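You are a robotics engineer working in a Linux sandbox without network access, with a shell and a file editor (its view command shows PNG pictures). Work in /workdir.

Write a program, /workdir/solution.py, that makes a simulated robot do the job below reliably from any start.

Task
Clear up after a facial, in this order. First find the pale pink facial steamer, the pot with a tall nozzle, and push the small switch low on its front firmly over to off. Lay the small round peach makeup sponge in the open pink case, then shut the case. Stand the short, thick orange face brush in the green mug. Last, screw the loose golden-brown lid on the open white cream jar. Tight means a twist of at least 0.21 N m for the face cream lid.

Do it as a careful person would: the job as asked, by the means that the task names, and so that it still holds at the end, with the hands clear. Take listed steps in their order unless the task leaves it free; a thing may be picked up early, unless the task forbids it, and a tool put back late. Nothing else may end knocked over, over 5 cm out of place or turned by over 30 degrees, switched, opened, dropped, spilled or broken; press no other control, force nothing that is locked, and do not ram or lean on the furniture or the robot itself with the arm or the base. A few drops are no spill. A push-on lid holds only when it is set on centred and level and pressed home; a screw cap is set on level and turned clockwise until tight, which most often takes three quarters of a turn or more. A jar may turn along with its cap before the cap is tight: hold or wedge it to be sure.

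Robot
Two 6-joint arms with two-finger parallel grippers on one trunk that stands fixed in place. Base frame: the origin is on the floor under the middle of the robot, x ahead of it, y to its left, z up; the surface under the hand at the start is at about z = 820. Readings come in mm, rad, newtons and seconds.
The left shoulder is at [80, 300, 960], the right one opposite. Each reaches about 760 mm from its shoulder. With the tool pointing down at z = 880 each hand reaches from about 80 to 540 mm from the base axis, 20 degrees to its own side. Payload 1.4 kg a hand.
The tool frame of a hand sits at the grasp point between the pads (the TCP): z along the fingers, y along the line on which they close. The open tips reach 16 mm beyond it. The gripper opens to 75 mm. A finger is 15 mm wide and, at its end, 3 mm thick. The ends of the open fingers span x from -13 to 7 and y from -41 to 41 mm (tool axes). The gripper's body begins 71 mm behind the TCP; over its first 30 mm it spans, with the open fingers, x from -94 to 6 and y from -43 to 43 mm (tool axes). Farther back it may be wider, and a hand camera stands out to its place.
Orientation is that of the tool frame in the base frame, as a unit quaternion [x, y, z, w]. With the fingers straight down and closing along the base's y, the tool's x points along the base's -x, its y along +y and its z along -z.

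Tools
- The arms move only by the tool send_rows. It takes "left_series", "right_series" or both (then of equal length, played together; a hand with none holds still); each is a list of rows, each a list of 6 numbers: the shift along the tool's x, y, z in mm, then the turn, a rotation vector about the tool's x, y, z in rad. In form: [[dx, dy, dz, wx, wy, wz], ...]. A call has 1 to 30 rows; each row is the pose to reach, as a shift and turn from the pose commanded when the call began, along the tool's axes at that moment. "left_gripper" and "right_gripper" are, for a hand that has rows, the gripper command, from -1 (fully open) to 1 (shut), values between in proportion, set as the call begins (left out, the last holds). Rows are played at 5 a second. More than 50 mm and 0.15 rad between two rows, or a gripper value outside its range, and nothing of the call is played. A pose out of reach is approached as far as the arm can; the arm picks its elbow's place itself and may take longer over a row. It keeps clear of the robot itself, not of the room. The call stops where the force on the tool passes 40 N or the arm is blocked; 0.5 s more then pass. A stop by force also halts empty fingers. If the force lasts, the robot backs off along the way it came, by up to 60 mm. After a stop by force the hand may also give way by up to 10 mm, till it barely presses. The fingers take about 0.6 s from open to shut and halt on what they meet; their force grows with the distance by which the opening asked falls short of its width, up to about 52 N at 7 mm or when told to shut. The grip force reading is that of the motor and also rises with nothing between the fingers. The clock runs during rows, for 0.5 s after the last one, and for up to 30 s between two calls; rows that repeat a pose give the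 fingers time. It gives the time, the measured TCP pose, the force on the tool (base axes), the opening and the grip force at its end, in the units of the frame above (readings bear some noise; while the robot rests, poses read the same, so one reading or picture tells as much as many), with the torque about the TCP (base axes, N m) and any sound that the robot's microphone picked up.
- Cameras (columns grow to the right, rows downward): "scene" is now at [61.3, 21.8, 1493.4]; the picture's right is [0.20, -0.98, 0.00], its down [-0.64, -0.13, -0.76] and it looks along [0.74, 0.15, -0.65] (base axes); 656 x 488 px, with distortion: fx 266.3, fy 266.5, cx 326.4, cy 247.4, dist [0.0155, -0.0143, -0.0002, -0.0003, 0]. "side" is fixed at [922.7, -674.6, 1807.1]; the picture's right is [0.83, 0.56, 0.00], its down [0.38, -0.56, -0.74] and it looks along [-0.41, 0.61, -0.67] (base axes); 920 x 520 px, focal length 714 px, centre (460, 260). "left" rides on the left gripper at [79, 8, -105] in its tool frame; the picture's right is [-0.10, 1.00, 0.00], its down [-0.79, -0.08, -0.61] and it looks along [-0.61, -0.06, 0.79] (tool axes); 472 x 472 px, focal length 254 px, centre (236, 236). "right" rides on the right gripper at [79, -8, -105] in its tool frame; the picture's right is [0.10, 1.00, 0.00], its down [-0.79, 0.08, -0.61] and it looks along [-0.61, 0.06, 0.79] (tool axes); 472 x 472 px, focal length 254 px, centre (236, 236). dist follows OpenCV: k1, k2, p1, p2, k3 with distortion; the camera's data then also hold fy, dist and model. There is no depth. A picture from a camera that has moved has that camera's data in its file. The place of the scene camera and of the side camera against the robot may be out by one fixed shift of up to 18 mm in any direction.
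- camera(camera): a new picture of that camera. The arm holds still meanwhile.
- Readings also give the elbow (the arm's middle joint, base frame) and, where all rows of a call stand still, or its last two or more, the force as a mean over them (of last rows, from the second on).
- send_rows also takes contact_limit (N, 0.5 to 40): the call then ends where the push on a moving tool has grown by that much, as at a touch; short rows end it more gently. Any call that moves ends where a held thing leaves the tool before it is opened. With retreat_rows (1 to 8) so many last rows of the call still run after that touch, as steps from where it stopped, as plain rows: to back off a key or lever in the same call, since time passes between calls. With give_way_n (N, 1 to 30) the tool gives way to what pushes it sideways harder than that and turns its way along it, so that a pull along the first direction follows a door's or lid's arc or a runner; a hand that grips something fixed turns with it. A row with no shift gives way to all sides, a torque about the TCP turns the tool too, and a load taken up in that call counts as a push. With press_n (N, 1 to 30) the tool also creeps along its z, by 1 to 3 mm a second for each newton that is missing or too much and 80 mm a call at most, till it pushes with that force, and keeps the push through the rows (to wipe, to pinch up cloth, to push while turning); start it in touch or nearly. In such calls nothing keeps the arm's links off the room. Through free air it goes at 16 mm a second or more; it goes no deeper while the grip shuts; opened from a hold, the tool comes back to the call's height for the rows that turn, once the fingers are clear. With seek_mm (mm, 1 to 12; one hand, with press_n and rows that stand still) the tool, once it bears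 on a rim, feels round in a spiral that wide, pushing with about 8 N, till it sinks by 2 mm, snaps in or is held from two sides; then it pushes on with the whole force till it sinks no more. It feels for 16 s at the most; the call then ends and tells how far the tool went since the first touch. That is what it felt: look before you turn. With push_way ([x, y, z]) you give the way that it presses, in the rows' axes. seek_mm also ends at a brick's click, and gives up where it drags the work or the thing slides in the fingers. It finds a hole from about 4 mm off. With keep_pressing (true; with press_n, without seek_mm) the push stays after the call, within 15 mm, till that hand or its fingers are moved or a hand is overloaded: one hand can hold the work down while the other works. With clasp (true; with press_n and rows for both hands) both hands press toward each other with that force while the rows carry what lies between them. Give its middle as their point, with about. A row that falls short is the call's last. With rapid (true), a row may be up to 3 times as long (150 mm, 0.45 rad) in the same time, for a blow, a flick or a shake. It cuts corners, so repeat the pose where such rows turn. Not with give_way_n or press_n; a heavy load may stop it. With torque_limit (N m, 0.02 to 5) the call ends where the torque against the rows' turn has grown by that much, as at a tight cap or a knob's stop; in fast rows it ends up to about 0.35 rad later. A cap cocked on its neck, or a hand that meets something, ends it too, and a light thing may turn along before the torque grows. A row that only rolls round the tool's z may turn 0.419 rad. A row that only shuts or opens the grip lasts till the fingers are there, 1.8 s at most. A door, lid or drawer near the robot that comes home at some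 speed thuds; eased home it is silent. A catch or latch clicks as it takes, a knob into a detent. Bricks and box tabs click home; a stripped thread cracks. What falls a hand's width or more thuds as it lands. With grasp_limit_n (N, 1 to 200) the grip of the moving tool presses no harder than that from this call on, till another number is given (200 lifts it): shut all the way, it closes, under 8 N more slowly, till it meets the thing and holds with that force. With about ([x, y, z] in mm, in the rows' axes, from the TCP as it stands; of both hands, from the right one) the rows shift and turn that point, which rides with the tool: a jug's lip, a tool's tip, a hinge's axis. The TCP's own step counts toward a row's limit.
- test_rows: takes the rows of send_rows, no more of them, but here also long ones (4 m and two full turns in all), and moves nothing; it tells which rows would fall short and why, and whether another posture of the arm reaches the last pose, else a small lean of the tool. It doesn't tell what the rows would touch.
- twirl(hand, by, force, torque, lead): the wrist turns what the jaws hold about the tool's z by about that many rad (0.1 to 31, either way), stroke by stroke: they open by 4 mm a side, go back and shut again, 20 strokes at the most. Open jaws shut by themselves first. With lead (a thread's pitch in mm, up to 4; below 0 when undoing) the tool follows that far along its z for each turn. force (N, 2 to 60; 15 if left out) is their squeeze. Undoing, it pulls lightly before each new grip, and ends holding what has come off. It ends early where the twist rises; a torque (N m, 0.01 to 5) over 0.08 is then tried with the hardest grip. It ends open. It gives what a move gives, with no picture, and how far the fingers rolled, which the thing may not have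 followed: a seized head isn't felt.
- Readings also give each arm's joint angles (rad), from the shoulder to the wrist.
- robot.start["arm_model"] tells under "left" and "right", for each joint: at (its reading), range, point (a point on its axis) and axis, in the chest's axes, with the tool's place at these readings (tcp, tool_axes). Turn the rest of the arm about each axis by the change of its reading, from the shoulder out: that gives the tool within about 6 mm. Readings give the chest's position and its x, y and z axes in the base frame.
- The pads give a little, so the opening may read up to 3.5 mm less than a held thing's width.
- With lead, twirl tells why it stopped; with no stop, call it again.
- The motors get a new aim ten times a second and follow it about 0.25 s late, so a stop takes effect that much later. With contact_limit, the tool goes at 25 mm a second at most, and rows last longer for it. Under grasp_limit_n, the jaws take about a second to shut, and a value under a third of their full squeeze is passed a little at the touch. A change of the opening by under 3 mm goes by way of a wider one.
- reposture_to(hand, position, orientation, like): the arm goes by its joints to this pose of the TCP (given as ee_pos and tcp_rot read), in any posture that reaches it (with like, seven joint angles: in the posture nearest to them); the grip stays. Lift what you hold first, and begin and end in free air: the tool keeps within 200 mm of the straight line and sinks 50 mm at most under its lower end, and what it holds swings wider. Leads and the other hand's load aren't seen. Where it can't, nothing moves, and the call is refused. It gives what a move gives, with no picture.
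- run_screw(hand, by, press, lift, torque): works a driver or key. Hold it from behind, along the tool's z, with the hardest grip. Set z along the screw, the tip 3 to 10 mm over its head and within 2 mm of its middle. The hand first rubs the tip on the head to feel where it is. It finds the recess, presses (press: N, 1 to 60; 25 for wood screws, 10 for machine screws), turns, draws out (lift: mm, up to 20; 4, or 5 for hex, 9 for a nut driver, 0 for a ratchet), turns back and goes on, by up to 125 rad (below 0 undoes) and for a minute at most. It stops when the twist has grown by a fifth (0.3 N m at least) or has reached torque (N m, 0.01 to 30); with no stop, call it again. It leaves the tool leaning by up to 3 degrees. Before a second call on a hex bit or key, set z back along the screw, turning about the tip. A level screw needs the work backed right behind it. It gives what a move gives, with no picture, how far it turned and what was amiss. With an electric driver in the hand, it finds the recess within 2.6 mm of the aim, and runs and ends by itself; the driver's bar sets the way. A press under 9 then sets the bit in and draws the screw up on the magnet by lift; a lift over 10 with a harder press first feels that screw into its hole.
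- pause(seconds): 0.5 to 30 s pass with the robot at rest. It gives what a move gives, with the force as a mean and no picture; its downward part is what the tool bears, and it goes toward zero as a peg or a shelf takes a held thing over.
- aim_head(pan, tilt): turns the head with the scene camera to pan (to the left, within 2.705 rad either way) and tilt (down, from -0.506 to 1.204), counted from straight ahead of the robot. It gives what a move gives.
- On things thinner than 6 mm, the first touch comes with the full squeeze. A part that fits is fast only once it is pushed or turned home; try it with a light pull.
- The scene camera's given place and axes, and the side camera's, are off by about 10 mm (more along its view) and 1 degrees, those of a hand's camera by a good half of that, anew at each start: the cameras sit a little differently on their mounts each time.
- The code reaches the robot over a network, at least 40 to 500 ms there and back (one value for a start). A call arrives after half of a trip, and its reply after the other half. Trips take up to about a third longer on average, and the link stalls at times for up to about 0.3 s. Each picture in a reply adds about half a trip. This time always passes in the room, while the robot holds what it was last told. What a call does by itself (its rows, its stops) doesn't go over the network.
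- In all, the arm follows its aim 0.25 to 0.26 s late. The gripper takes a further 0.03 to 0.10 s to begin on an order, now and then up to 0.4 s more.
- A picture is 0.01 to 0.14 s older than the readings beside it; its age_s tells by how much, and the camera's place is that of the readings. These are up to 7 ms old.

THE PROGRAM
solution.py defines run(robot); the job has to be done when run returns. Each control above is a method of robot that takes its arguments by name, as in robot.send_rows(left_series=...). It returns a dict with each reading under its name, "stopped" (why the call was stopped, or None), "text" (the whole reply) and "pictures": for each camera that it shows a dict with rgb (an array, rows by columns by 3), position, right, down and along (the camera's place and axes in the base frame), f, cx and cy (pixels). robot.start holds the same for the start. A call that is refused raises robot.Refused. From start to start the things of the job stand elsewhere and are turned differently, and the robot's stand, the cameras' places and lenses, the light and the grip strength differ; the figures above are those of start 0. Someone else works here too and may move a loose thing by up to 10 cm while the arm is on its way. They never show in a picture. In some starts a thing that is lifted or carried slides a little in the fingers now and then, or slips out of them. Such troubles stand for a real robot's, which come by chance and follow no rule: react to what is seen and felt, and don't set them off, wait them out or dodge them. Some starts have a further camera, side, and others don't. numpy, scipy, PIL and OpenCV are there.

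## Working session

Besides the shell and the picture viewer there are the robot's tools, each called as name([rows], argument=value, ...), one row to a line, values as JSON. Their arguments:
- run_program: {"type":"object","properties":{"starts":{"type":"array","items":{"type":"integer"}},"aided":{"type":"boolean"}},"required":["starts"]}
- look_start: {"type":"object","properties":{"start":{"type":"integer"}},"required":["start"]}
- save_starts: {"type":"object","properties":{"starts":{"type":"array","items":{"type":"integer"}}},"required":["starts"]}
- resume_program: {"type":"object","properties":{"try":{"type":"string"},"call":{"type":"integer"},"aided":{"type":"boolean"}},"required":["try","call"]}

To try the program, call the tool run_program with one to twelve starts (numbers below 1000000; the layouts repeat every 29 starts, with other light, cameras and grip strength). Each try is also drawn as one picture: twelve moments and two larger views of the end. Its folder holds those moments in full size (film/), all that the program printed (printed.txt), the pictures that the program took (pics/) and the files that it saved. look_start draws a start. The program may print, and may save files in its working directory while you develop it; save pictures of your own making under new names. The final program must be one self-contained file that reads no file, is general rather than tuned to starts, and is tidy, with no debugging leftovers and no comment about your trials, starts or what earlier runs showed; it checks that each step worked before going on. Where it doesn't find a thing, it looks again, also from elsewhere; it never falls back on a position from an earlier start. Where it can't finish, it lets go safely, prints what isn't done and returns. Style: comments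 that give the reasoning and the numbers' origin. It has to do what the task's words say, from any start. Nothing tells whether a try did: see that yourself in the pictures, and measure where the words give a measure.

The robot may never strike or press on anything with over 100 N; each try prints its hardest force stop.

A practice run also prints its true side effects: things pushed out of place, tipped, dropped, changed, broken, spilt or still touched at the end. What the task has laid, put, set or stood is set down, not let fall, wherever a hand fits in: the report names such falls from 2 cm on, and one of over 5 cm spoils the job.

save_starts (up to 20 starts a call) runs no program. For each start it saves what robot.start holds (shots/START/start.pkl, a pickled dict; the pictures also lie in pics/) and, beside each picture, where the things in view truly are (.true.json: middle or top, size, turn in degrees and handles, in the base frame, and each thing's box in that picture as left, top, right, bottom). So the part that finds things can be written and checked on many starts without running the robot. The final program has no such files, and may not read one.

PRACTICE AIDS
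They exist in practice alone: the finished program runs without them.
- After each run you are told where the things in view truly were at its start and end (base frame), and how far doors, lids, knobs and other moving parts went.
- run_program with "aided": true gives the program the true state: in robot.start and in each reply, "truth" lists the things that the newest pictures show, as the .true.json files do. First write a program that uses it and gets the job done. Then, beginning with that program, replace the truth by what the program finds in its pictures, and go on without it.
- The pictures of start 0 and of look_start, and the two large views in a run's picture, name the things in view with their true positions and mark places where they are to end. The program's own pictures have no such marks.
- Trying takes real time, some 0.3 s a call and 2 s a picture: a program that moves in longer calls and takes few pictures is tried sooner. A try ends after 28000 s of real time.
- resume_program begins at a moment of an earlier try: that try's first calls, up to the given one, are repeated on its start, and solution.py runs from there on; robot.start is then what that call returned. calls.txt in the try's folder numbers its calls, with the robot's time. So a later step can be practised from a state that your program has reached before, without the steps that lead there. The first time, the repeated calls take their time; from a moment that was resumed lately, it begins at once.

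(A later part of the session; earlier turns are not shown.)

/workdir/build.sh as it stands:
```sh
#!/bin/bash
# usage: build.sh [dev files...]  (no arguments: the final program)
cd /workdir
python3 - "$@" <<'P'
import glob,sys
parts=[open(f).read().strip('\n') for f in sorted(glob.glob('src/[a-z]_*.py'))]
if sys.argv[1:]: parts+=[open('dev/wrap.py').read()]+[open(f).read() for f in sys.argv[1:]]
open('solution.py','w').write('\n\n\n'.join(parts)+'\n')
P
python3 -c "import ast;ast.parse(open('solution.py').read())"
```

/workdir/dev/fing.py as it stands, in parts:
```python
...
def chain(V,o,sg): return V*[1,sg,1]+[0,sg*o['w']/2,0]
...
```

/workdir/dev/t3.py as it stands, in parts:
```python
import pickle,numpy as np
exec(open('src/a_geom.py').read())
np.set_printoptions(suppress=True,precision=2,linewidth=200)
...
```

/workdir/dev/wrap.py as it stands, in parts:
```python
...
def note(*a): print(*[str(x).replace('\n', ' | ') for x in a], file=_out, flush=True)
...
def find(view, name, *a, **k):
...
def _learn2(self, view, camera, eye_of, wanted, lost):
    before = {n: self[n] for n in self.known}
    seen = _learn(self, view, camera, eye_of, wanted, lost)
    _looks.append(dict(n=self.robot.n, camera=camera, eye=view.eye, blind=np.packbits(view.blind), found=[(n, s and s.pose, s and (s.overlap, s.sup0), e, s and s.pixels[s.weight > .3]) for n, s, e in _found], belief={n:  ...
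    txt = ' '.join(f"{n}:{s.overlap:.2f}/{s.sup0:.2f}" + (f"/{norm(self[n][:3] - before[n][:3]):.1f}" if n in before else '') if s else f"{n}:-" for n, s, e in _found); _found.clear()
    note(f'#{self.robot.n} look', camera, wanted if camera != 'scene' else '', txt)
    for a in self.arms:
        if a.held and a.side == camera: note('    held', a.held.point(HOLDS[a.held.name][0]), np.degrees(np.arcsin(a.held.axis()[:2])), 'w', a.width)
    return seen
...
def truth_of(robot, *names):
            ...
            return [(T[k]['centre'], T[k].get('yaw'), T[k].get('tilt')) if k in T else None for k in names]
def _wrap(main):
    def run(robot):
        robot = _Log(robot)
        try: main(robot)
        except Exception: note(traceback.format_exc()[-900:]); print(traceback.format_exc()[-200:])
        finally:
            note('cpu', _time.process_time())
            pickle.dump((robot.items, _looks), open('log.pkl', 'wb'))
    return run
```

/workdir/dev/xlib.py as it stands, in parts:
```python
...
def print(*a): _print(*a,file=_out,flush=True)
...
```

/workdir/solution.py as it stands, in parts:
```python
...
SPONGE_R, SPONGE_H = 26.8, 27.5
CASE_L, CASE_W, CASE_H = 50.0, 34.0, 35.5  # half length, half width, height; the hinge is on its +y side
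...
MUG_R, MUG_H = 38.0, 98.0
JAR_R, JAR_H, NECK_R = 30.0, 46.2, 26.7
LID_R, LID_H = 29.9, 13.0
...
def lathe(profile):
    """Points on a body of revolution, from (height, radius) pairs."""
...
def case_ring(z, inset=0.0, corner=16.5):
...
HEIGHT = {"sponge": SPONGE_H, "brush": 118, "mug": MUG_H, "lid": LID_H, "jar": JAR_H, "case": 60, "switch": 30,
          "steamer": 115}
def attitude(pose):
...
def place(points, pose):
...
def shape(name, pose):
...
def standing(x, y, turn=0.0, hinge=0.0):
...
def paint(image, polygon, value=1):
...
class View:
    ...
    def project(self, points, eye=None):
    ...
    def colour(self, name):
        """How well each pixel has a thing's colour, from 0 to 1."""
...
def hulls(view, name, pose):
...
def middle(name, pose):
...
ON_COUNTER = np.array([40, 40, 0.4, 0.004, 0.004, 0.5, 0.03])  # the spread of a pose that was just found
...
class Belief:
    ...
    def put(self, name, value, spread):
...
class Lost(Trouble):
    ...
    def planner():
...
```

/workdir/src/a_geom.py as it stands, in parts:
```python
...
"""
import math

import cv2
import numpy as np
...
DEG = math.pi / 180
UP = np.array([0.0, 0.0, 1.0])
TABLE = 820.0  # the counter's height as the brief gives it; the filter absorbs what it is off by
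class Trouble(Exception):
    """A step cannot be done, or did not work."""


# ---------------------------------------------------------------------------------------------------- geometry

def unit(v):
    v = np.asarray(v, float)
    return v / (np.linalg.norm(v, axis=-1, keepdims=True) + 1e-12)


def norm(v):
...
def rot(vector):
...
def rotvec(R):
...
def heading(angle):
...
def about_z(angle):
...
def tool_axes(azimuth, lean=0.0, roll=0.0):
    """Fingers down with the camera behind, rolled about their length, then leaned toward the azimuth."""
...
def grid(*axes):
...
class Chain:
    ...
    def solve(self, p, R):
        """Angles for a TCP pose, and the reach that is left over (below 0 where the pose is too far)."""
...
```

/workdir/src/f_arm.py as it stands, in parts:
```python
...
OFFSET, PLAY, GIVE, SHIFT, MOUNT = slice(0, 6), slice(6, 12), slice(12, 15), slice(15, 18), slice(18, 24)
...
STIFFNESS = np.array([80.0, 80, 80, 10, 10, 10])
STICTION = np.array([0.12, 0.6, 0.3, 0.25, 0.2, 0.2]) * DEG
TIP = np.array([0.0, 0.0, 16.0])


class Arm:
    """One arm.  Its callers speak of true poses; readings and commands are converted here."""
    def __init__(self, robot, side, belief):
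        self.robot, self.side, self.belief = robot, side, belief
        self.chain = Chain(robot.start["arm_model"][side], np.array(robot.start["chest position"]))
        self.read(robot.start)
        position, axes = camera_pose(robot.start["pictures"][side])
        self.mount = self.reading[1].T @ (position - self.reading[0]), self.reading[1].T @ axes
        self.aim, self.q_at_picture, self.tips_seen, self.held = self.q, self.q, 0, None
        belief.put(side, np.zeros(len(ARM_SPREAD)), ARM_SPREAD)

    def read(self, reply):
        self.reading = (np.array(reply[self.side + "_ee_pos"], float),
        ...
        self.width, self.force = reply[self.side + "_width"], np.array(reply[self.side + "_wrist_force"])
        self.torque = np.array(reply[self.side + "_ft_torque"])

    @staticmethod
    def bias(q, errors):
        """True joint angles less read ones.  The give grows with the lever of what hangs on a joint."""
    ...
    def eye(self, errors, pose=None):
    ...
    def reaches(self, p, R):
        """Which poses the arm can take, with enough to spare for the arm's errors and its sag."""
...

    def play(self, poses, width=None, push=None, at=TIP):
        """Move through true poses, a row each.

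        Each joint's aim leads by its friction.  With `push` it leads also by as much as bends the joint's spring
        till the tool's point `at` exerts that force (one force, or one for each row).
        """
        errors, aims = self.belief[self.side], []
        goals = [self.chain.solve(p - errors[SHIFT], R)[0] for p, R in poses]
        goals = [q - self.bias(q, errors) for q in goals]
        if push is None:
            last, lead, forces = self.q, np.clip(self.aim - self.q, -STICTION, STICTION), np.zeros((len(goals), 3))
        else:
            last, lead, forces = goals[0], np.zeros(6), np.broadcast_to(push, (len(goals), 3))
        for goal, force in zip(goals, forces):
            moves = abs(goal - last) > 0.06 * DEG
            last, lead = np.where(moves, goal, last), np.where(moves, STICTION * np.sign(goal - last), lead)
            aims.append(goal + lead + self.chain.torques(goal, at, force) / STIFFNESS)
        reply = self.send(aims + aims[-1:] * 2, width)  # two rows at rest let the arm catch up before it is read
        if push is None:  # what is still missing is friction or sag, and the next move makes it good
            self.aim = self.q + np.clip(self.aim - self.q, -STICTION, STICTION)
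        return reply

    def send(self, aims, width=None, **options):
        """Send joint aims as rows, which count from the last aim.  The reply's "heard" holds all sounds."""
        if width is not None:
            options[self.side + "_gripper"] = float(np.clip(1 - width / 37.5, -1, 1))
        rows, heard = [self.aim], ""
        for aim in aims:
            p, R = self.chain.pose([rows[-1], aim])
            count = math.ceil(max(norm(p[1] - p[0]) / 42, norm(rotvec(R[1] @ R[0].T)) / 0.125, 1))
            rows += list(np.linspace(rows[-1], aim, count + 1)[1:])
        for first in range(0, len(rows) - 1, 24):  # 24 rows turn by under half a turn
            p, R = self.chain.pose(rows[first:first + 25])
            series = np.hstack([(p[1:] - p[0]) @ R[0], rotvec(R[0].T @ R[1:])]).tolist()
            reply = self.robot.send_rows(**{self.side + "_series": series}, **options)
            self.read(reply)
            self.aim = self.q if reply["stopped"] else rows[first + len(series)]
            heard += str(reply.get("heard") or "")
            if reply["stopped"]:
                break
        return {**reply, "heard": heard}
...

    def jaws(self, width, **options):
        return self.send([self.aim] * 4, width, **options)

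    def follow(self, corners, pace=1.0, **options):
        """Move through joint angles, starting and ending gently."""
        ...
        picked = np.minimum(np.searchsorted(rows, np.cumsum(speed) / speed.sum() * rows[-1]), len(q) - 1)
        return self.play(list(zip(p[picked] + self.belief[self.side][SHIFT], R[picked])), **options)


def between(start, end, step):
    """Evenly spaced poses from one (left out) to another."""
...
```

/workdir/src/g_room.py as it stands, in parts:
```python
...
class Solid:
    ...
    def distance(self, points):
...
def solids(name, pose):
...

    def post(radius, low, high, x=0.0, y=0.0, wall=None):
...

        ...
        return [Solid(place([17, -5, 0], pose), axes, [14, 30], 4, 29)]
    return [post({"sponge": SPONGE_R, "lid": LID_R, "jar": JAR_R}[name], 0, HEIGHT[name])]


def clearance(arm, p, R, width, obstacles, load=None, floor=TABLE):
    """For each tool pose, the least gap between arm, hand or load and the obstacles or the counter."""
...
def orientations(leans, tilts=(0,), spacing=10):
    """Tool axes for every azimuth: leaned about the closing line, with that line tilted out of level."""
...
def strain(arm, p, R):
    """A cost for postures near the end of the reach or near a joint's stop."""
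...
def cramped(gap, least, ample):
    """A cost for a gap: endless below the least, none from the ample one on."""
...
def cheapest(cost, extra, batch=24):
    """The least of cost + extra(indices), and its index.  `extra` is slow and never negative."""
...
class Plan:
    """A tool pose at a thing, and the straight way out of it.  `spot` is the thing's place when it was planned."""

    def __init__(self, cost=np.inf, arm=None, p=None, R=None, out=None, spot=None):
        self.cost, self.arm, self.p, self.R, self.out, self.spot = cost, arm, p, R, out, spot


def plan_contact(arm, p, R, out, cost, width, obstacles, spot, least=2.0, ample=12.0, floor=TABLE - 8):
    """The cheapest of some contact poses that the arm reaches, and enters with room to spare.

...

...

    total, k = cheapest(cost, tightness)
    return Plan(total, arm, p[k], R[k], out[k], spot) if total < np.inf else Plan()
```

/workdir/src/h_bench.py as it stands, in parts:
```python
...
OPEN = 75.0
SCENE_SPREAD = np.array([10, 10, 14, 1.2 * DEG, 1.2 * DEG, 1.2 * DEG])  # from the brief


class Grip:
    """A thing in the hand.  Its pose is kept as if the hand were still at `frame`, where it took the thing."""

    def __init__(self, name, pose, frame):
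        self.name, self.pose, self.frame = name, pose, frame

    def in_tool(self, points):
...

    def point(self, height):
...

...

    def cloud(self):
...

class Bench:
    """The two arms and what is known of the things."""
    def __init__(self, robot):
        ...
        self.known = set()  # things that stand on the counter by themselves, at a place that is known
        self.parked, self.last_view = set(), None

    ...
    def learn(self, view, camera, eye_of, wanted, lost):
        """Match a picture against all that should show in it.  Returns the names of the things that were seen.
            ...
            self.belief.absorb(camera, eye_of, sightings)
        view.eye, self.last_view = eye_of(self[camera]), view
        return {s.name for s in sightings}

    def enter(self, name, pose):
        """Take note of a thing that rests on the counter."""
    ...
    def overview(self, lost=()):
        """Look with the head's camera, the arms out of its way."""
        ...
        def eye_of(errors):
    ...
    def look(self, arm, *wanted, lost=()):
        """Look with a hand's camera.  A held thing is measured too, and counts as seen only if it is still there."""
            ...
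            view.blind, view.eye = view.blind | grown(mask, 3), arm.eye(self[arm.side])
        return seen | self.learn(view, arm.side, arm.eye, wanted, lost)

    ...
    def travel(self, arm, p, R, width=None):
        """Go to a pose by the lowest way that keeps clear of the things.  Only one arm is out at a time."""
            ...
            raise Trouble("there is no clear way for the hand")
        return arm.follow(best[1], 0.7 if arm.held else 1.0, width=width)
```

View /workdir/v/a.png

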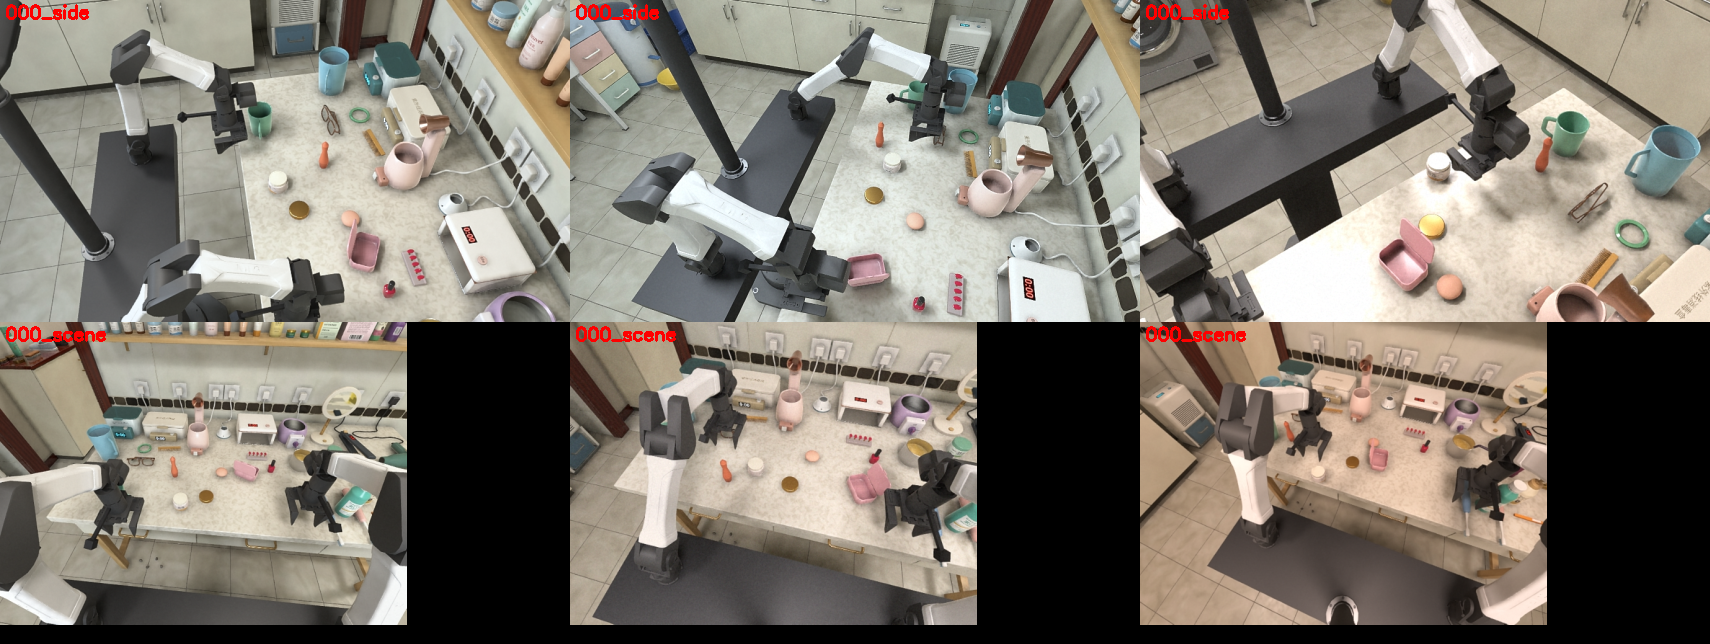

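```bash
cd /workdir && python3 - <<'E'
import re
def sub(path, old, new, count=1):
    s=open(path).read(); assert old in s, (path, old); open(path,'w').write(s.replace(old,new,count))
sub('src/a_geom.py','''    """A step cannot be done, or did not work."""
''','''    """A step cannot be done, or did not work."""


class Lost(Trouble):
    """A thing is not where it was thought to be, in the hand or on the counter."""

    def __init__(self, name):
        super().__init__(f"the {name} is not where it was expected")
        self.name = name
''')
sub('src/f_arm.py','''TIP = np.array([0.0, 0.0, 16.0])
''','''BLOCKED = np.array([14.2, 14.2, 14.2, 2.2, 2.2, 2.2])  # N m; just beyond, the robot ends a call as blocked
TIP = np.array([0.0, 0.0, 16.0])
''')
sub('src/f_arm.py','''        self.read(robot.start)
''','''        self.heard = ""
        self.read(robot.start)
''')
sub('src/f_arm.py','''        self.torque = np.array(reply[self.side + "_ft_torque"])
''','''        self.torque = np.array(reply[self.side + "_ft_torque"])
        self.heard += str(reply.get("heard") or "")
''')
s=open('src/f_arm.py').read()
a=s.index('    def play('); b=s.index('    def jaws(')
s=s[:a]+'''    def play(self, poses, width=None, push=None, at=TIP):
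        """Move through true poses, a row each.

        Each joint's aim leads by its friction.  With `push` it leads also by as much as bends the joint's spring
        till the tool's point `at` presses down with that force (one force, or one for each row).
        """
        errors, aims = self.belief[self.side], []
        goals = [self.chain.solve(p - errors[SHIFT], R)[0] for p, R in poses]
        goals = [q - self.bias(q, errors) for q in goals]
        if push is None:
            last, lead = self.q, np.clip(self.aim - self.q, -STICTION, STICTION)
        else:
            last, lead = goals[0], np.zeros(6)
        for goal, force in zip(goals, np.broadcast_to(0.0 if push is None else push, len(goals))):
            moves = abs(goal - last) > 0.06 * DEG
            last, lead = np.where(moves, goal, last), np.where(moves, STICTION * np.sign(goal - last), lead)
            torques = self.chain.torques(goal, at, -force * UP)
            aims.append(goal + lead + torques / max(1, (abs(torques) / BLOCKED).max()) / STIFFNESS)
        self.send(aims + aims[-1:] * 2, width)  # two rows at rest let the arm catch up before it is read
        if push is None:  # what is still missing is friction or sag, and the next move makes it good
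            self.aim = self.q + np.clip(self.aim - self.q, -STICTION, STICTION)

    def send(self, aims, width=None, **options):
        """Send joint aims as rows, which count from the last aim."""
        if width is not None:
            options[self.side + "_gripper"] = float(np.clip(1 - width / 37.5, -1, 1))
        rows = [self.aim]
        for aim in aims:
            p, R = self.chain.pose([rows[-1], aim])
            count = math.ceil(max(norm(p[1] - p[0]) / 42, norm(rotvec(R[1] @ R[0].T)) / 0.125, 1))
            rows += list(np.linspace(rows[-1], aim, count + 1)[1:])
        for first in range(0, len(rows) - 1, 24):  # 24 rows turn by under half a turn
            p, R = self.chain.pose(rows[first:first + 25])
            series = np.hstack([(p[1:] - p[0]) @ R[0], rotvec(R[0].T @ R[1:])]).tolist()
            reply = self.robot.send_rows(**{self.side + "_series": series}, **options)
            self.read(reply)
            self.aim = self.q if reply["stopped"] else rows[first + len(series)]
            if self.held and (self.width < self.held.least or "left the tool" in str(reply["stopped"])):
                name, self.held = self.held.name, None
                raise Lost(name)
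            if reply["stopped"]:
                raise Trouble(reply["stopped"])

    def line(self, p, R=None, step=20.0, **options):
        self.play(between(self.pose(), (p, self.pose()[1] if R is None else R), step), **options)

    def shift(self, by, **options):
        self.line(self.pose()[0] + by, **options)

    def settle(self, p, R, tolerance=1.0, step=12.0):
        """Go straight to a pose and correct till the readings agree; friction leaves a move 2 to 8 mm short."""
        for _ in range(5):
            self.line(p, R, step)
            now, axes = self.pose()
            if norm(now - p) < tolerance and norm(rotvec(axes @ R.T)) < tolerance * DEG:
                break

'''+s[b:]
s=s.replace("        return self.send([self.aim] * 4, width, **options)","        self.send([self.aim] * 4, width, **options)").replace("        return self.play(list(zip(","        self.play(list(zip(")
open('src/f_arm.py','w').write(s)
sub('src/g_room.py','''    return [post({"sponge": SPONGE_R, "lid": LID_R, "jar": JAR_R}[name], 0, HEIGHT[name])]''','''    # A lid reaches down to the counter, for the jar that may be under it.
    return [post({"sponge": SPONGE_R, "lid": LID_R, "jar": JAR_R}[name], min(TABLE - pose[2], 0), HEIGHT[name])]''')
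sub('src/h_bench.py','''class Grip:
    """A thing in the hand.  Its pose is kept as if the hand were still at `frame`, where it took the thing."""

    def __init__(self, name, pose, frame):
        self.name, self.pose, self.frame = name, pose, frame
''','''THINGS = ("steamer", "sponge", "case", "brush", "mug", "lid", "jar")
# For each thing that is carried: the height on it at which it is gripped, the point of the pads (tool x, y, z)
# that is put there, the jaws' opening on the way in, their squeeze, and the openings that mean a hold.
HOLDS = {
    "sponge": Hold(15.0, [0, 0, 7], 72, 3, 12, 56),
    "brush": Hold(98.0, [-4, 0, 2], 50, 25, 10, 33),
    "lid": Hold(7.0, [-1, 0, 11.5], OPEN, 35, 53, 63),
}


class Grip:
    """A thing in the hand.  Its pose is kept as if the hand were still at `frame`, where it took the thing."""

    def __init__(self, name, pose, frame):
        self.name, self.pose, self.frame, self.least = name, pose, frame, HOLDS[name].least
''')
sub('src/h_bench.py','''# from the brief


THINGS''','''# from the brief
Hold = namedtuple("Hold", "height pad width squeeze least most")
THINGS''')
sub('src/a_geom.py','import math\n','import math\nfrom collections import namedtuple\n')
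sub('src/h_bench.py',"        return arm.follow(best[1]","        arm.follow(best[1]")
open('src/h_bench.py','a').write('''

    def inspect(self, point, distance=130.0):
        """Bring a hand to where its camera looks down on a point, and return that arm."""
        leans, rolls = (a * DEG for a in grid(np.arange(-10, 61, 10), np.arange(-90, 91, 30)))
        plans = []
        for arm in self.arms:
            R = tool_axes(math.atan2(*(point - arm.chain.foot)[1::-1]), leans, rolls)
            cost = 2 * leans ** 2 + 0.3 * rolls ** 2 + 0.7 * (arm in self.parked)
            plans.append(plan_contact(arm, point - distance * R[:, :, 2], R, np.zeros((len(R), 3)), cost, OPEN,
                                      self.obstacles(), point, 20, 40))
        plan = min(plans, key=lambda plan: plan.cost)
        if plan.cost == np.inf:
            raise Trouble("there is no place to look from")
        self.travel(plan.arm, plan.p, plan.R, None if plan.arm.held else OPEN)
        return plan.arm

    def need(self, *names):
        """Make sure that things' places are known: look again, also from elsewhere, for those that are not."""
        def missing():
            return [name for name in names if name not in self.known]

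        for pan, tilt in ((0.3, 0.9), (-0.1, 0.75), (0.7, 1.1)):
            if missing():
                self.robot.aim_head(pan=pan, tilt=tilt)
                self.overview(lost=[name for name in THINGS if name not in self.known | self.put_away])
        for x, y in ((520, 200), (480, 420), (640, 200), (500, 0), (400, 200), (620, 400), (620, -30), (480, -200)):
            if missing():
                self.look(self.inspect(np.array([x, y, TABLE]), 200), lost=missing())
        if missing():
            raise Lost(missing()[0])
''')
sub('src/h_bench.py',"        self.parked, self.last_view = set(), None","        self.put_away, self.parked = set(), set()")
sub('src/h_bench.py',"        view.eye, self.last_view = eye_of(self[camera]), view\n","        view.eye, self.view = eye_of(self[camera]), view\n")
sub('src/h_bench.py',"        self.put_away, self.parked = set(), set()","        self.put_away, self.parked, self.view = set(), set(), None")
E
cat > src/i_hands.py <<'E'
# ------------------------------------------------------------------------------------- approaching and carrying

FRONT = 400.0  # the hands start over the counter about this far ahead; nearer than that it may end


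def anchor(bench, arm, name, R):
    """What a contact with a thing hangs on: that thing's place, less the place of what is in the hand."""
    return middle(name, bench[name]) - (R @ arm.held.point(0) if arm.held else 0)


def aimed(bench, plan, name):
    """A plan's contact point, kept with its thing as the pictures correct that thing's place."""
    return plan.p + anchor(bench, plan.arm, name, plan.R) - plan.spot


def approach(bench, name, planner, width=None, stops=(1.0, 0.45)):
    """Bring a hand up to a thing by stages, looking at each, and plan anew if the thing has been moved."""
    for _ in range(6):
        plan = planner()
        if plan.cost == np.inf:
            raise Trouble(f"there is no way to get a hand at the {name}")
        arm, turn, axis = plan.arm, bench[name][5], plan.arm.held and plan.arm.held.axis()
        plan.spot = anchor(bench, arm, name, plan.R)
        bench.travel(arm, plan.p + plan.out, plan.R, width)
        for stage, share in enumerate(stops):
            if stage:
                arm.settle(aimed(bench, plan, name) + share * plan.out, plan.R, 2.0)
            before = aimed(bench, plan, name)
            if name not in bench.look(arm, name):
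                arm.line(plan.p + plan.out, plan.R)
                bench.look(bench.inspect(middle(name, bench[name])), name)
                if name not in bench.seen:
                    raise Lost(name)
                break
            turned = name == "case" and abs(bench[name][5] - turn) > 6 * DEG
            swung = arm.held and norm(arm.held.axis() - axis) > 7 * DEG
            if norm(aimed(bench, plan, name) - before) > (6 if stage else 15) or turned or swung:
                arm.line(plan.p + plan.out, plan.R)
                bench.look(arm, name)  # someone may still have been pushing it
                break
        else:
            return plan
    raise Trouble(f"the {name} does not keep still")


def plan_pick(bench, name, leans, follow_up):
    """The best grip on a thing, by either hand, counting what `follow_up` says it costs to put it down."""
    hold, pose = HOLDS[name], bench[name]
    (R, lean, _), pad = orientations(leans), hold.pad
    if abs(pose[4]) > 1:  # a lying brush is taken across its length
        square = abs(R[:, :, 1] @ attitude(pose)[:, 2]) < 0.1
        R, lean, pad = R[square], lean[square], [0, 0, 9]
    p = place([0, 0, hold.height], pose) - R @ pad
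    out = 60 * unit(UP * 0.5 - R[:, :, 2])
    # Grips that hold the thing alike differ only in how easy they are to reach.
    alike = np.round(R[:, :, 0] @ attitude(pose)[:, 2] * 4) * (abs(pose[4]) > 1) + 100 * lean
    plans = [plan_contact(arm, p[k], R[k], out[k], 0.3 * (arm in bench.parked), hold.width, bench.obstacles(name),
                          least=5, ample=20, floor=TABLE - 18)
             for arm in bench.arms for k in (alike == kind for kind in np.unique(alike))]
    total, k = cheapest(np.array([plan.cost for plan in plans]), batch=1, extra=lambda ks: [
        follow_up(bench, plans[k].arm, Grip(name, pose, (plans[k].p, plans[k].R))).cost for k in ks])
    plans[k].cost = total
    return plans[k]


def take(bench, name, planner, squeeze=None):
    """Close a hand on a thing where it stands."""
    hold = HOLDS[name]
    plan = approach(bench, name, planner, hold.width)
    arm = plan.arm
    arm.settle(aimed(bench, plan, name) + 0.15 * plan.out, plan.R, 1.5)
    arm.settle(aimed(bench, plan, name), plan.R)
    arm.jaws(0, grasp_limit_n=squeeze or hold.squeeze)
    if not hold.least < arm.width < hold.most:
        raise Lost(name)
    pose, (p, R) = bench[name], arm.pose()
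    pose[:3] -= R[:, 1] * ((place([0, 0, hold.height], pose) - p) @ R[:, 1])  # the jaws centre it
    arm.held = Grip(name, pose, (p, R))
    bench.known.remove(name)
    return plan


def pick(bench, name, leans, follow_up):
    plan = take(bench, name, lambda: plan_pick(bench, name, leans, follow_up))
    plan.arm.shift(0.4 * plan.out + 5 * UP, step=8)
    return plan.arm


def release(arm, width, way):
    """Open the jaws and draw the hand off.  Returns where the thing was left."""
    grip, (p, R), arm.held = arm.held, arm.pose(), None
    arm.jaws(width)
    arm.shift(way, step=8)
    return p + R @ grip.point(0)


def uprights(grip, R, allowed):
    """Of some tool axes, those that hold a thing within an angle of upright or nearly; the latter are righted."""
    axis = R @ grip.axis()
    tilt = np.arccos(np.clip(axis[:, 2], -1, 1))
    excess = np.maximum(tilt - allowed, 0)
    keep = excess < 6 * DEG
    return (rot(unit(np.cross(axis, UP)) * excess[:, None]) @ R)[keep], (tilt - excess)[keep]


def plan_set_down(bench, arm, grip, wish):
    """The free place on the counter nearest to a wish where a held thing can be left, upright if it can be."""
    spots = np.column_stack(grid(np.arange(FRONT + 30, 640, 30), np.arange(-120, 400, 30), [TABLE + 15]))
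    obstacles = bench.obstacles(grip.name)
    room = np.min([solid.distance(spots) for solid in obstacles] + [np.full(len(spots), 100)], axis=0)
    cost = norm(spots[:, :2] - wish[:2]) / 100 + cramped(room, 50, 100)
    best = np.argsort(cost)[:12]
    R = orientations(np.arange(-10, 56, 5), spacing=15)[0]
    level = uprights(grip, R, 0)[0]
    R = level if len(level) else R
    k, j = grid(best, np.arange(len(R)))
    lowest = (grip.cloud()[:, :3] @ R[:, 2].T).min(0)
    p = spots[k] - R[j] @ grip.point(HEIGHT[grip.name] / 2)
    p[:, 2] = TABLE - lowest[j]
    return plan_contact(arm, p, R[j], 50 * unit(UP - R[j][:, :, 2]), cost[k], OPEN, obstacles, 5, 20, TABLE - 18)


def set_down(bench, arm, wish):
    name, plan = arm.held.name, plan_set_down(bench, arm, arm.held, wish)
    if plan.cost == np.inf:
        raise Trouble(f"there is no place to set the {name} down")
    bench.travel(arm, plan.p + plan.out, plan.R)
    arm.settle(plan.p + 0.15 * plan.out, plan.R, 2.0)
    arm.line(plan.p - 2 * UP, plan.R, 4)
    bench.enter(name, standing(*release(arm, HOLDS[name].width, plan.out)[:2]))
    if name not in bench.look(arm, name):
        bench.known.remove(name)
E
python3 - <<'E'
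def sub(path, old, new, count=1):
    s=open(path).read(); assert old in s, (path, old); open(path,'w').write(s.replace(old,new,count))
import os; os.chdir('/workdir')
sub('src/g_room.py','''    """A tool pose at a thing, and the straight way out of it.  `spot` is the thing's place when it was planned."""

    def __init__(self, cost=np.inf, arm=None, p=None, R=None, out=None, spot=None):
        self.cost, self.arm, self.p, self.R, self.out, self.spot = cost, arm, p, R, out, spot
''','''    """A tool pose at a thing, and the straight way out of it."""

    def __init__(self, cost=np.inf, arm=None, p=None, R=None, out=None):
        self.cost, self.arm, self.p, self.R, self.out = cost, arm, p, R, out
        self.spot = None  # what the pose hung on when it was planned
        self.sequel = None  # what the step does from there on
''')
sub('src/g_room.py','obstacles, spot, least=2.0','obstacles, least=2.0')
sub('src/g_room.py','out[k], spot)','out[k])')
sub('src/h_bench.py','self.obstacles(), point, 20, 40)','self.obstacles(), 20, 40)')
sub('src/h_bench.py','''        return seen | self.learn(view, arm.side, arm.eye, wanted, lost)''','''        self.seen = seen | self.learn(view, arm.side, arm.eye, wanted, lost)
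        return self.seen''')
sub('src/h_bench.py','''        self.put_away, self.parked, self.view = set(), set(), None''','''        self.put_away, self.parked, self.view, self.seen = set(), set(), None, set()''')
E
cat > src/j_steps.py <<'E'
# ------------------------------------------------------------------------------------------------- the steamer

def plan_switch(bench):
    # The shut fingertips make a blade; rolled level it fits the rocker's lower half, the camera off to the side.
    azimuth, lean, roll = (a * DEG for a in grid(np.arange(-45, 46, 7.5), np.arange(36, 62, 3),
                                                 np.r_[-114:-60:8, 66:115:8]))
    pose = bench["switch"]
    R = about_z(pose[5]) @ tool_axes(azimuth, lean, roll)
    inward = heading(pose[5])
    out = 55 * unit(0.3 * UP - inward - R[:, :, 2])
    cost = 3 * (1 - R[:, :, 2] @ inward) + 2 * abs(R[:, 2, 0])
    p = place([-5, 0, 10.5], pose) - R @ TIP
    return min((plan_contact(arm, p, R, out, cost, 0, bench.obstacles("switch"), 6, 18) for arm in bench.arms),
               key=lambda plan: plan.cost)


def switch_off(bench):
    """Push the rocker's lower half, which stands out while it is on, till it clicks over."""
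    bench.need("steamer")
    if "switch" not in bench.known:
        bench.belief.put("switch", np.append(bench["steamer"][:5], [0, 9 * DEG]), [20, 20, .4, .004, .004, .1, .05])
        bench.known.add("switch")
    plan = approach(bench, "switch", lambda: plan_switch(bench), 0)
    arm, inward, arm.heard = plan.arm, heading(bench["switch"][5]), ""
    arm.settle(aimed(bench, plan, "switch") - 9 * inward + 2 * UP, plan.R, 1.5)
    bench.look(arm, "switch")
    face = aimed(bench, plan, "switch")
    arm.settle(face - 7 * inward, plan.R)
    for depth in (3, 6, 9, 12, 15):  # the arm gives about 1 N a millimetre, and the steamer slides at 8 N
        if "click" not in arm.heard:
            arm.line(face + depth * inward, plan.R, 4)
    arm.line(face - 20 * inward + 5 * UP, plan.R)
    arm.line(face + plan.out, plan.R)
    if "click" not in arm.heard:
        raise Trouble("the switch did not click over")
    bench.belief.put("switch", np.append(bench["switch"][:6], -9 * DEG), [5, 5, .4, .004, .004, .05, .05])


# ----------------------------------------------------------------------------------------- the sponge and case

def plan_sponge_drop(bench, arm, grip):
    R, tilt = uprights(grip, orientations(np.arange(-30, 61, 6), np.arange(-30, 31, 10))[0], 35 * DEG)
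    k, fall = grid(np.arange(len(R)), [1.0, 9, 17, 28])
    R, tilt = R[k], tilt[k]
    height = 3 + fall + np.hypot(SPONGE_R * np.sin(tilt), SPONGE_H / 2 * np.cos(tilt))
    p = bench["case"][:3] + np.outer(height, UP) - R @ grip.point(SPONGE_H / 2)
    cost = (tilt / (25 * DEG)) ** 2 + (fall / 14) ** 2
    return plan_contact(arm, p, R, np.outer(48 - fall, UP), cost, 58, bench.obstacles("sponge"), 2, 8)


def sponge_inside(bench):
    """Whether the sponge is seen to lie in the case, below its rim."""
    bench.look(bench.inspect(middle("case", bench["case"]), 90), "case")
    view, case = bench.view, bench["case"]
    walls = np.zeros_like(view.blind)
    paint(walls, hulls(view, "case", case)[0])
    paint(walls, view.project(place(case_ring(CASE_H, 4), case)), 0)
    sighting = find(view, "sponge", np.append(case[:3] + 3 * UP, np.zeros(4)), 40, view.blind | walls,
                    freedom=np.array([30, 30, 15, 0.2, 0.2, 0.01, 0.01]))
    return bool(sighting) and shape("sponge", sighting.pose)[0][:, 2].max() < TABLE + CASE_H + 3


def stow_sponge(bench):
    bench.need("case")
    if "sponge" in bench.known or not sponge_inside(bench):
        bench.need("sponge")
        leans = np.arange(0, 56, 5)
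        if plan_pick(bench, "sponge", leans, plan_sponge_drop).cost > 3:
            # No grip suits both places, so it is first brought to where both hands reach it from any side.
            between_arms = np.array([FRONT + 30, 0.0])
            arm = pick(bench, "sponge", leans, lambda *args: plan_set_down(*args, between_arms))
            set_down(bench, arm, between_arms)
            bench.need("sponge")
        arm = pick(bench, "sponge", leans, plan_sponge_drop)
        plan = approach(bench, "case", lambda: plan_sponge_drop(bench, arm, arm.held), stops=(1.0, 0.9))
        arm.settle(aimed(bench, plan, "case") + 0.5 * plan.out, plan.R, 1.5)
        arm.settle(aimed(bench, plan, "case"), plan.R, 1.5)
        release(arm, 59, plan.out)
        if not sponge_inside(bench):
            raise Lost("sponge")
    bench.put_away.add("sponge")


def plan_shut(bench):
    """A fingertip's way from behind the open lid, along its arc, till it lies shut."""
    pose = bench["case"]
    angles = np.append(np.arange(pose[6], 4 * DEG, -8 * DEG), 0)
    spots = np.array([place(swung([0, -20, 40.5], angle), pose) for angle in angles])
    normals = np.array([attitude(pose) @ rot([-angle, 0, 0])[:, 2] for angle in angles])
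    R = orientations(np.arange(-20, 56, 7.5), (-30, -15, 0, 15, 30), 15)[0]
    others, best = bench.obstacles("case"), Plan()

    def touching(arm, R, step):
        """Where the tool is when it touches the lid at one of the angles, and how far its tip then stands off."""
        lid, off = solids("case", np.append(pose[:6], angles[step]))[1:], np.zeros(len(R))
        for _ in range(3):
            p = spots[step] + np.outer(off, normals[step]) - R @ TIP
            off -= np.minimum(clearance(arm, p, R, 0, lid), 0) * 1.3
        return spots[step] + np.outer(off, normals[step]) - R @ TIP, off

    for arm in bench.arms:
        ends = [spots[0] + 15 * normals[0] + 35 * UP, spots[0] + 15 * normals[0], spots[len(spots) // 2], spots[-1]]
        able = R[np.all([arm.reaches(end - R @ TIP, R) for end in ends], 0)]
        if not len(able):
            continue
        p, off = touching(arm, able, 0)
        last = touching(arm, able, -1)[0]
        cost = off / 6 + (1 + able[:, 2, 2]) + 0.3 * (arm in bench.parked) + 0.5 * strain(arm, last, able)
        cost += cramped(clearance(arm, last, able, 0, others), 8, 25)
        plan = plan_contact(arm, p + 13 * normals[0], able, np.tile(35 * UP, (len(able), 1)), cost, 0,
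                            bench.obstacles(), 5, 10)
        if plan.cost < best.cost:
            best, plan.sequel = plan, [touching(arm, plan.R[None], k)[0][0] - plan.p for k in range(len(angles))]
    return best


def shut_case(bench):
    bench.need("case")
    plan = approach(bench, "case", lambda: plan_shut(bench), 0, stops=(1.0, 1.0))
    arm, start, arm.heard = plan.arm, aimed(bench, plan, "case"), ""
    arm.settle(start, plan.R, 2.0)
    arm.play([(start + offset, plan.R) for offset in plan.sequel])
    shut = start + plan.sequel[-1]
    for force in (3, 6, 10, 15):  # its catch takes at about 4 N
        if "click" not in arm.heard:
            arm.play([(shut, plan.R)] * 3, push=force)
    arm.play([(shut + height * UP, plan.R) for height in (0, 10, 25, 45)])
    bench.belief.put("case", np.append(bench["case"][:6], 0), ON_COUNTER + [0, 0, 0, 0, 0, 0, 0.1])
    if "case" not in bench.look(bench.inspect(middle("case", bench["case"]), 100), "case"):
        bench.known.remove("case")
    if "click" not in arm.heard or bench["case"][6] > 12 * DEG:
        raise Trouble("the case did not click shut")


# --------------------------------------------------------------------------------------------------- the brush

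def plan_brush_drop(bench, arm, grip):
    R, tilt = uprights(grip, orientations(np.arange(-60, 76, 5))[0], 8 * DEG)
    p = bench["mug"][:3] + 5 * UP - R @ grip.point(0) - 55 * R @ grip.axis() * [1, 1, 0]
    return plan_contact(arm, p, R, np.tile(112 * UP, (len(R), 1)), (tilt / (6 * DEG)) ** 2, 36,
                        bench.obstacles("brush"), 3, 12)


def brush_inside(bench):
    """Whether the brush's colour shows in and just over the mug's mouth, and not beside it."""
    bench.look(bench.inspect(place([0, 0, MUG_H], bench["mug"]), 80), "mug")
    view, shares = bench.view, []
    for radius in (MUG_R + 4, MUG_R + 30):
        mouth = np.zeros_like(view.blind)
        ring = view.project(place(lathe([(MUG_H, radius), (HEIGHT["brush"] + 8, radius)]), bench["mug"]))
        paint(mouth, cv2.convexHull(ring.astype(np.float32))[:, 0])
        shares.append((view.colour("brush") * (mouth > view.blind)).sum())
    scale = view.focal[0] / norm(place([0, 0, MUG_H], bench["mug"]) - view.eye[0])
    return shares[0] > max(200 * scale ** 2, 0.8 * shares[1])  # its head alone shows 350 square millimetres


def stand_brush(bench):
    bench.need("mug")
    if "brush" in bench.known or not brush_inside(bench):
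        bench.need("brush")
        arm = pick(bench, "brush", np.arange(0, 51, 5), plan_brush_drop)
        plan = approach(bench, "mug", lambda: plan_brush_drop(bench, arm, arm.held), stops=(1.0, 0.97))
        arm.settle(aimed(bench, plan, "mug") + 0.2 * plan.out, plan.R, 3)
        arm.settle(aimed(bench, plan, "mug"), plan.R, 1.5)
        release(arm, 36, 55 * unit(UP - plan.R[:, 2]))
        if not brush_inside(bench):
            raise Lost("brush")
    bench.put_away.add("brush")
E
cat > src/k_lid.py <<'E'
# ----------------------------------------------------------------------------------------------------- the lid
# No second hand fits at the jar, so the hand that turns the lid also holds the jar, by pressing it on the counter.
# The jar then bears 0.008 N m for each newton before it turns along.

SUNK = 38.0  # the lid's lower edge above the counter once its skirt is over the neck; on the rim it is at JAR_H
TIGHT = 0.21  # N m, from the task
ROLL_FRICTION = 0.05  # N m of the twist reading that the wrist itself takes
FIRM = 38.0  # the hardest press that stays under the robot's stop at 40 N
NEAR = 390.0  # the shoulder can give that press up to this far from its axis


def lid_poses(grip, foot, R, turns):
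    """Tool poses that hold the lid with its foot at a point, turned clockwise by some angles."""
    return [(foot - A @ grip.point(0), A) for A in about_z(-np.asarray(turns, float)) @ R]


def free_turn(bench, arm, p, R, foot):
    """For tool poses at the lid, how far they can turn clockwise about the jar's axis, up to 120 degrees."""
    free, going = np.zeros(len(R)), np.arange(len(R))
    for turn in np.arange(10, 121, 10) * DEG:
        A, spots = about_z(-turn) @ R[going], foot + (p[going] - foot) @ about_z(-turn).T
        able = arm.reaches(spots, A)
        if able.any():
            able[able] = clearance(arm, spots[able], A[able], OPEN, bench.obstacles("lid", "jar")) > 12
        going = going[able]
        free[going] = turn
        if not len(going):
            break
    return free


def plan_lid_seat(bench, arm, grip):
    R = uprights(grip, orientations(np.arange(-10, 51, 5))[0], 0)[0]
    seat = bench["jar"][:3] + JAR_H * UP
    R = R[arm.reaches(seat - R @ grip.point(0), R)]
    if not len(R):
        return Plan()
    p = seat - R @ grip.point(0)
    free = free_turn(bench, arm, p, R, seat)
    # The way in starts so far up and out that the camera sees the whole jar past the lid's near edge.
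    outward, camera = unit(-R[:, :, 0] * [1, 1, 0]), R @ (arm.mount[0] - grip.point(0))
    slope = (norm(camera[:, :2]) - LID_R) / np.maximum(camera[:, 2], 1)
    out = 55 * UP + np.maximum(LID_R + NECK_R + 10 - 55 * slope, 0)[:, None] * outward
    cost = cramped(free, 35 * DEG, 100 * DEG) + 2 * (1 + R[:, 2, 2])
    return plan_contact(arm, p, R, out, cost, 70, bench.obstacles("lid", "jar"), 5, 20)


def twist(arm, foot, R, start, end, force, was):
    """Change the press from what it was, then turn the lid.  Returns the twist that the lid bears at the end."""
    count = math.ceil(abs(end - start) / (4 * DEG))
    turns = np.append(np.full(4 * (force != was), start), np.linspace(start, end, count + 1)[1:])
    forces = np.append(np.linspace(was, force, 5)[1:] if force != was else [], np.full(count, force))
    arm.play(lid_poses(arm.held, foot, R, turns), push=forces, at=arm.held.point(0))
    return arm.torque[2] - ROLL_FRICTION


def leave_lid(bench, arm):
    """Let go of the lid, and see that it sits down on the jar, level."""
    foot = release(arm, OPEN, 45 * unit(0.5 * UP - arm.pose()[1][:, 2]))
    bench.belief.put("lid", [*foot[:2], TABLE + SUNK, 0, 0, 0, 0], [10, 10, 6, 0.1, 0.1, 0.01, 0.01])
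    bench.known = bench.known - {"jar"} | {"lid"}
    if "lid" not in bench.look(arm, "lid"):
        raise Lost("lid")
    if not capped(bench):
        raise Trouble("the lid does not sit down on the jar")


def capped(bench):
    return "lid" in bench.known and abs(bench["lid"][2] - TABLE - SUNK) < 4 and norm(bench["lid"][3:5]) < 5 * DEG


def seat_lid(bench):
    """Set the lid on the jar and give it its first turn.  Returns where the jar stood.

    The lid has half a millimetre of play on the neck, less than the arm can aim.  So it is tipped, hooked over the
    neck with its low edge, and levelled while it draws the light jar along, which centres the jar under it.
    """
    arm = pick(bench, "lid", np.arange(0, 51, 5), plan_lid_seat)
    plan = approach(bench, "jar", lambda: plan_lid_seat(bench, arm, arm.held), stops=(1.0, 1.0))
    grip, home = arm.held, bench["jar"][:3]
    level = uprights(grip, plan.R[None], 0)[0][0]
    outward = unit(-level[:, 0] * [1, 1, 0])

    def tipped(ahead, height, tilt):
        R = rot(tilt * DEG * np.cross(outward, UP)) @ level
        return home + ahead * outward + (JAR_H + height) * UP - R @ grip.point(0), R

    arm.line(*tipped(-5, 22, 10))
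    arm.settle(*tipped(-5, 8, 10))
    arm.settle(*tipped(-5, 1, 10), 1.5, step=2)
    arm.play([tipped(*row) for row in np.linspace([-5, 1, 10], [3, -1, 10], 6)])
    arm.play([tipped(*row) for row in np.linspace([3, -1, 10], [7, -10, 0], 8)])
    foot = home + 7 * outward + SUNK * UP
    turn = free_turn(bench, arm, *map(np.array, zip(*lid_poses(grip, foot, level, [0]))), foot)[0]
    twist(arm, foot, level, 0, turn / 2, 10, 0)
    twist(arm, foot, level, turn / 2, turn, 14, 10)
    twist(arm, foot, level, turn, turn, 0, 14)
    leave_lid(bench, arm)
    return home


def plan_stroke(bench):
    """A grip on the lid from which the hand can turn far and press hard."""
    pose, hold = bench["lid"], HOLDS["lid"]
    axes, leans, _ = orientations(np.arange(0, 46, 5))
    plans = []
    for arm in bench.arms:
        spots = place([0, 0, hold.height], pose) - axes @ hold.pad
        able = arm.reaches(spots, axes)
        if able.any():
            p, R = spots[able], axes[able]
            cost = cramped(free_turn(bench, arm, p, R, pose[:3]), 25 * DEG, 120 * DEG)
            cost += (leans[able] / (10 * DEG) - 1) ** 2 + norm(pose[:2] - arm.chain.foot[:2]) / 50
            plans.append(plan_contact(arm, p, R, 45 * unit(0.5 * UP - R[:, :, 2]), cost, OPEN, bench.obstacles("lid"),
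                                      5, 20))
    return min(plans, key=lambda plan: plan.cost, default=Plan())


def plan_slide(bench, goals):
    """A grip on the lid by which the capped jar can be slid straight to one of some places."""
    pose, hold, obstacles = bench["lid"], HOLDS["lid"], bench.obstacles("lid")
    R = orientations(np.arange(0, 51, 5))[0]
    p, out, best = place([0, 0, hold.height], pose) - R @ hold.pad, 45 * unit(0.5 * UP - R[:, :, 2]), Plan()
    for goal in goals:
        way = np.append(goal[:2] - pose[:2], 0)
        track = pose[:3] + np.outer(np.linspace(0.2, 1, 9), way)
        room = min([solid.distance(track).min() - JAR_R for solid in obstacles] + [50])
        for arm in bench.arms:
            able = arm.reaches(p, R) & arm.reaches(p + way, R) & arm.reaches(p + way + out, R)
            if able.any():
                gap = np.min([clearance(arm, p[able] + t * way, R[able], OPEN, obstacles) for t in (0.3, 0.6, 1)], 0)
                cost = norm(way) / 100 + cramped(room, 8, 50) + cramped(gap, 5, 20) + (1 + R[able, 2, 2])
                plan = plan_contact(arm, p[able], R[able], out[able], cost + strain(arm, p[able] + way, R[able]),
                                    OPEN, obstacles, 5, 20)
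                if plan.cost < best.cost:
                    best, plan.sequel = plan, goal
    return best


def slide_jar(bench, goals):
    plan = take(bench, "lid", lambda: plan_slide(bench, goals))
    arm = plan.arm
    p, R = arm.pose()
    arm.settle(p + np.append(plan.sequel[:2] - arm.held.pose[:2], 0), R, 4.0, step=7)
    leave_lid(bench, arm)


def tighten(bench):
    """Turn the lid stroke by stroke.  Returns the twist at which the jar began to turn along with it."""
    force, twists = 20.0, []
    for _ in range(8):
        arm = take(bench, "lid", lambda: plan_stroke(bench), squeeze=200).arm
        (p, R), foot = arm.pose(), arm.held.pose[:3]
        turns, was = np.arange(0, free_turn(bench, arm, p[None], R[None], foot)[0] + DEG, 15 * DEG), 0.0
        for start, end in zip(turns, turns[1:]):
            torque, was = twist(arm, foot, R, start, end, force, was), force
            twists = twists + [torque] if force == FIRM and torque > 0.12 else []
            if torque > 0.09:  # the free thread takes 0.03 N m; from its seat on the twist rises 0.013 a degree
                force = FIRM
            if len(twists) == 3:
                break
        twist(arm, foot, R, end, end, 0, was)
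        leave_lid(bench, arm)
        if len(twists) == 3:
            return np.mean(twists[1:])
    raise Trouble("the lid turns without coming tight")


def screw_lid(bench):
    if not capped(bench):
        bench.need("lid", "jar")
        bench.jar_home = seat_lid(bench)
    arm = min(bench.arms, key=lambda arm: norm(bench["lid"][:2] - arm.chain.foot[:2]))
    ring = arm.chain.foot + (NEAR - 10) * heading(np.arange(-40, 41, 5) * DEG)
    goals = sorted(ring[ring[:, 0] > FRONT], key=lambda goal: norm(goal[:2] - bench["lid"][:2]))[:5]
    if norm(bench["lid"][:2] - arm.chain.foot[:2]) > NEAR + 25 and plan_slide(bench, goals).cost < np.inf:
        slide_jar(bench, goals)
    reached = tighten(bench)
    if norm(bench["lid"][:2] - bench.jar_home[:2]) > 20:
        slide_jar(bench, [bench.jar_home])
    if reached < TIGHT:
        raise Trouble(f"the jar turns along at {reached:.2f} N m")
E
cat > src/l_job.py <<'E'
# ----------------------------------------------------------------------------------------------------- the job

STEPS = (("switch the steamer off", switch_off), ("lay the sponge in the case", stow_sponge),
         ("shut the case", shut_case), ("stand the brush in the mug", stand_brush),
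         ("screw the lid tight on the jar", screw_lid))


def prepare(bench):
    for arm in bench.arms:  # a hand may start right beside a thing, so it first goes up
        arm.view(bench.robot.start)
        arm.line(arm.pose()[0] + [-30, 0, 120], tool_axes(0.0, 10 * DEG), 30)
    bench.need(*THINGS)


def back_off(bench, trouble):
    """After a mishap: set down what is held, draw the hand away, and forget the place that proved wrong."""
    if isinstance(trouble, Lost):
        bench.known.discard(trouble.name)
    for arm in set(bench.arms) - bench.parked:
        if arm.held:
            set_down(bench, arm, arm.pose()[0])
        else:
            arm.jaws(OPEN if arm.width > 5 else 0)
            arm.shift(40 * unit(0.5 * UP - arm.pose()[1][:, 2]))


def attempt(bench, step):
    """Try a step up to five times.  Returns what went wrong the last time, or None if it is done."""
    for _ in range(5):
        try:
            return step(bench)
        except Trouble as trouble:
            last = trouble
        try:
            back_off(bench, last)
        except Trouble:
            pass
    return last


def run(robot):
    bench = Bench(robot)
    attempt(bench, prepare)
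    for index, (_, step) in enumerate(STEPS):
        trouble = attempt(bench, step)
        if trouble:
            print(f"Not done: {'; '.join(words for words, _ in STEPS[index:])}.  Stopped because {trouble}.")
            return
    print("All done.")
E
python3 - <<'E'
s=open('/workdir/dev/wrap.py').read()
s=s.replace("HOLDS[a.held.name][0]","HOLDS[a.held.name].height")
s=s.replace("def _wrap(main):","""_play = Arm.play
def _play2(self, poses, width=None, push=None, at=TIP):
    _play(self, poses, width, push, at)
    if self.held and self.held.name == 'lid' and len(poses) and (push is not None or (self.pose()[0] + self.pose()[1] @ self.held.point(0))[2] < TABLE + 49):
        p, R = self.pose(); T = truth_of(self.robot, 'face cream lid', 'face cream jar'); r = self.robot.items[-1][2]
        note(f'#{self.robot.n} lid', None if push is None else np.ravel(push)[-1], p + R @ self.held.point(0), 'F', np.array(r.get(self.side + '_mean force', self.force)), 'Tz', self.torque[2], 'w', self.width, T and [t and (*map(int, t[0]), int(t[1]), t[2]) for t in T], T and all(T) and round((T[0][1] - T[1][1]) % 360))
Arm.play = _play2
_attempt, _back_off = attempt, back_off
def attempt(bench, step):
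    note('=====', step.__name__, f'#{bench.robot.n}'); return _attempt(bench, step)
def back_off(bench, trouble):
    note('!!!!!', f'#{bench.robot.n}', repr(trouble), [f.name for f in traceback.extract_tb(trouble.__traceback__)][1:]); print('!', bench.robot.n, str(trouble)[:50]); return _back_off(bench, trouble)
def _noted(f):
    def g(*a, **k):
        r = f(*a, **k); note('   ', f.__name__, '->', r); return r
    return g
tighten, sponge_inside, brush_inside, capped = map(_noted, (tighten, sponge_inside, brush_inside, capped))
def _wrap(main):""")
open('/workdir/dev/wrap.py','w').write(s)
open('/workdir/dev/full.py','w').write("run = _wrap(run)\n")
E
./build.sh dev/full.py && python3 -m pyflakes solution.py 2>&1 | head
```

```text
python3.13: No module named pyflakes
```

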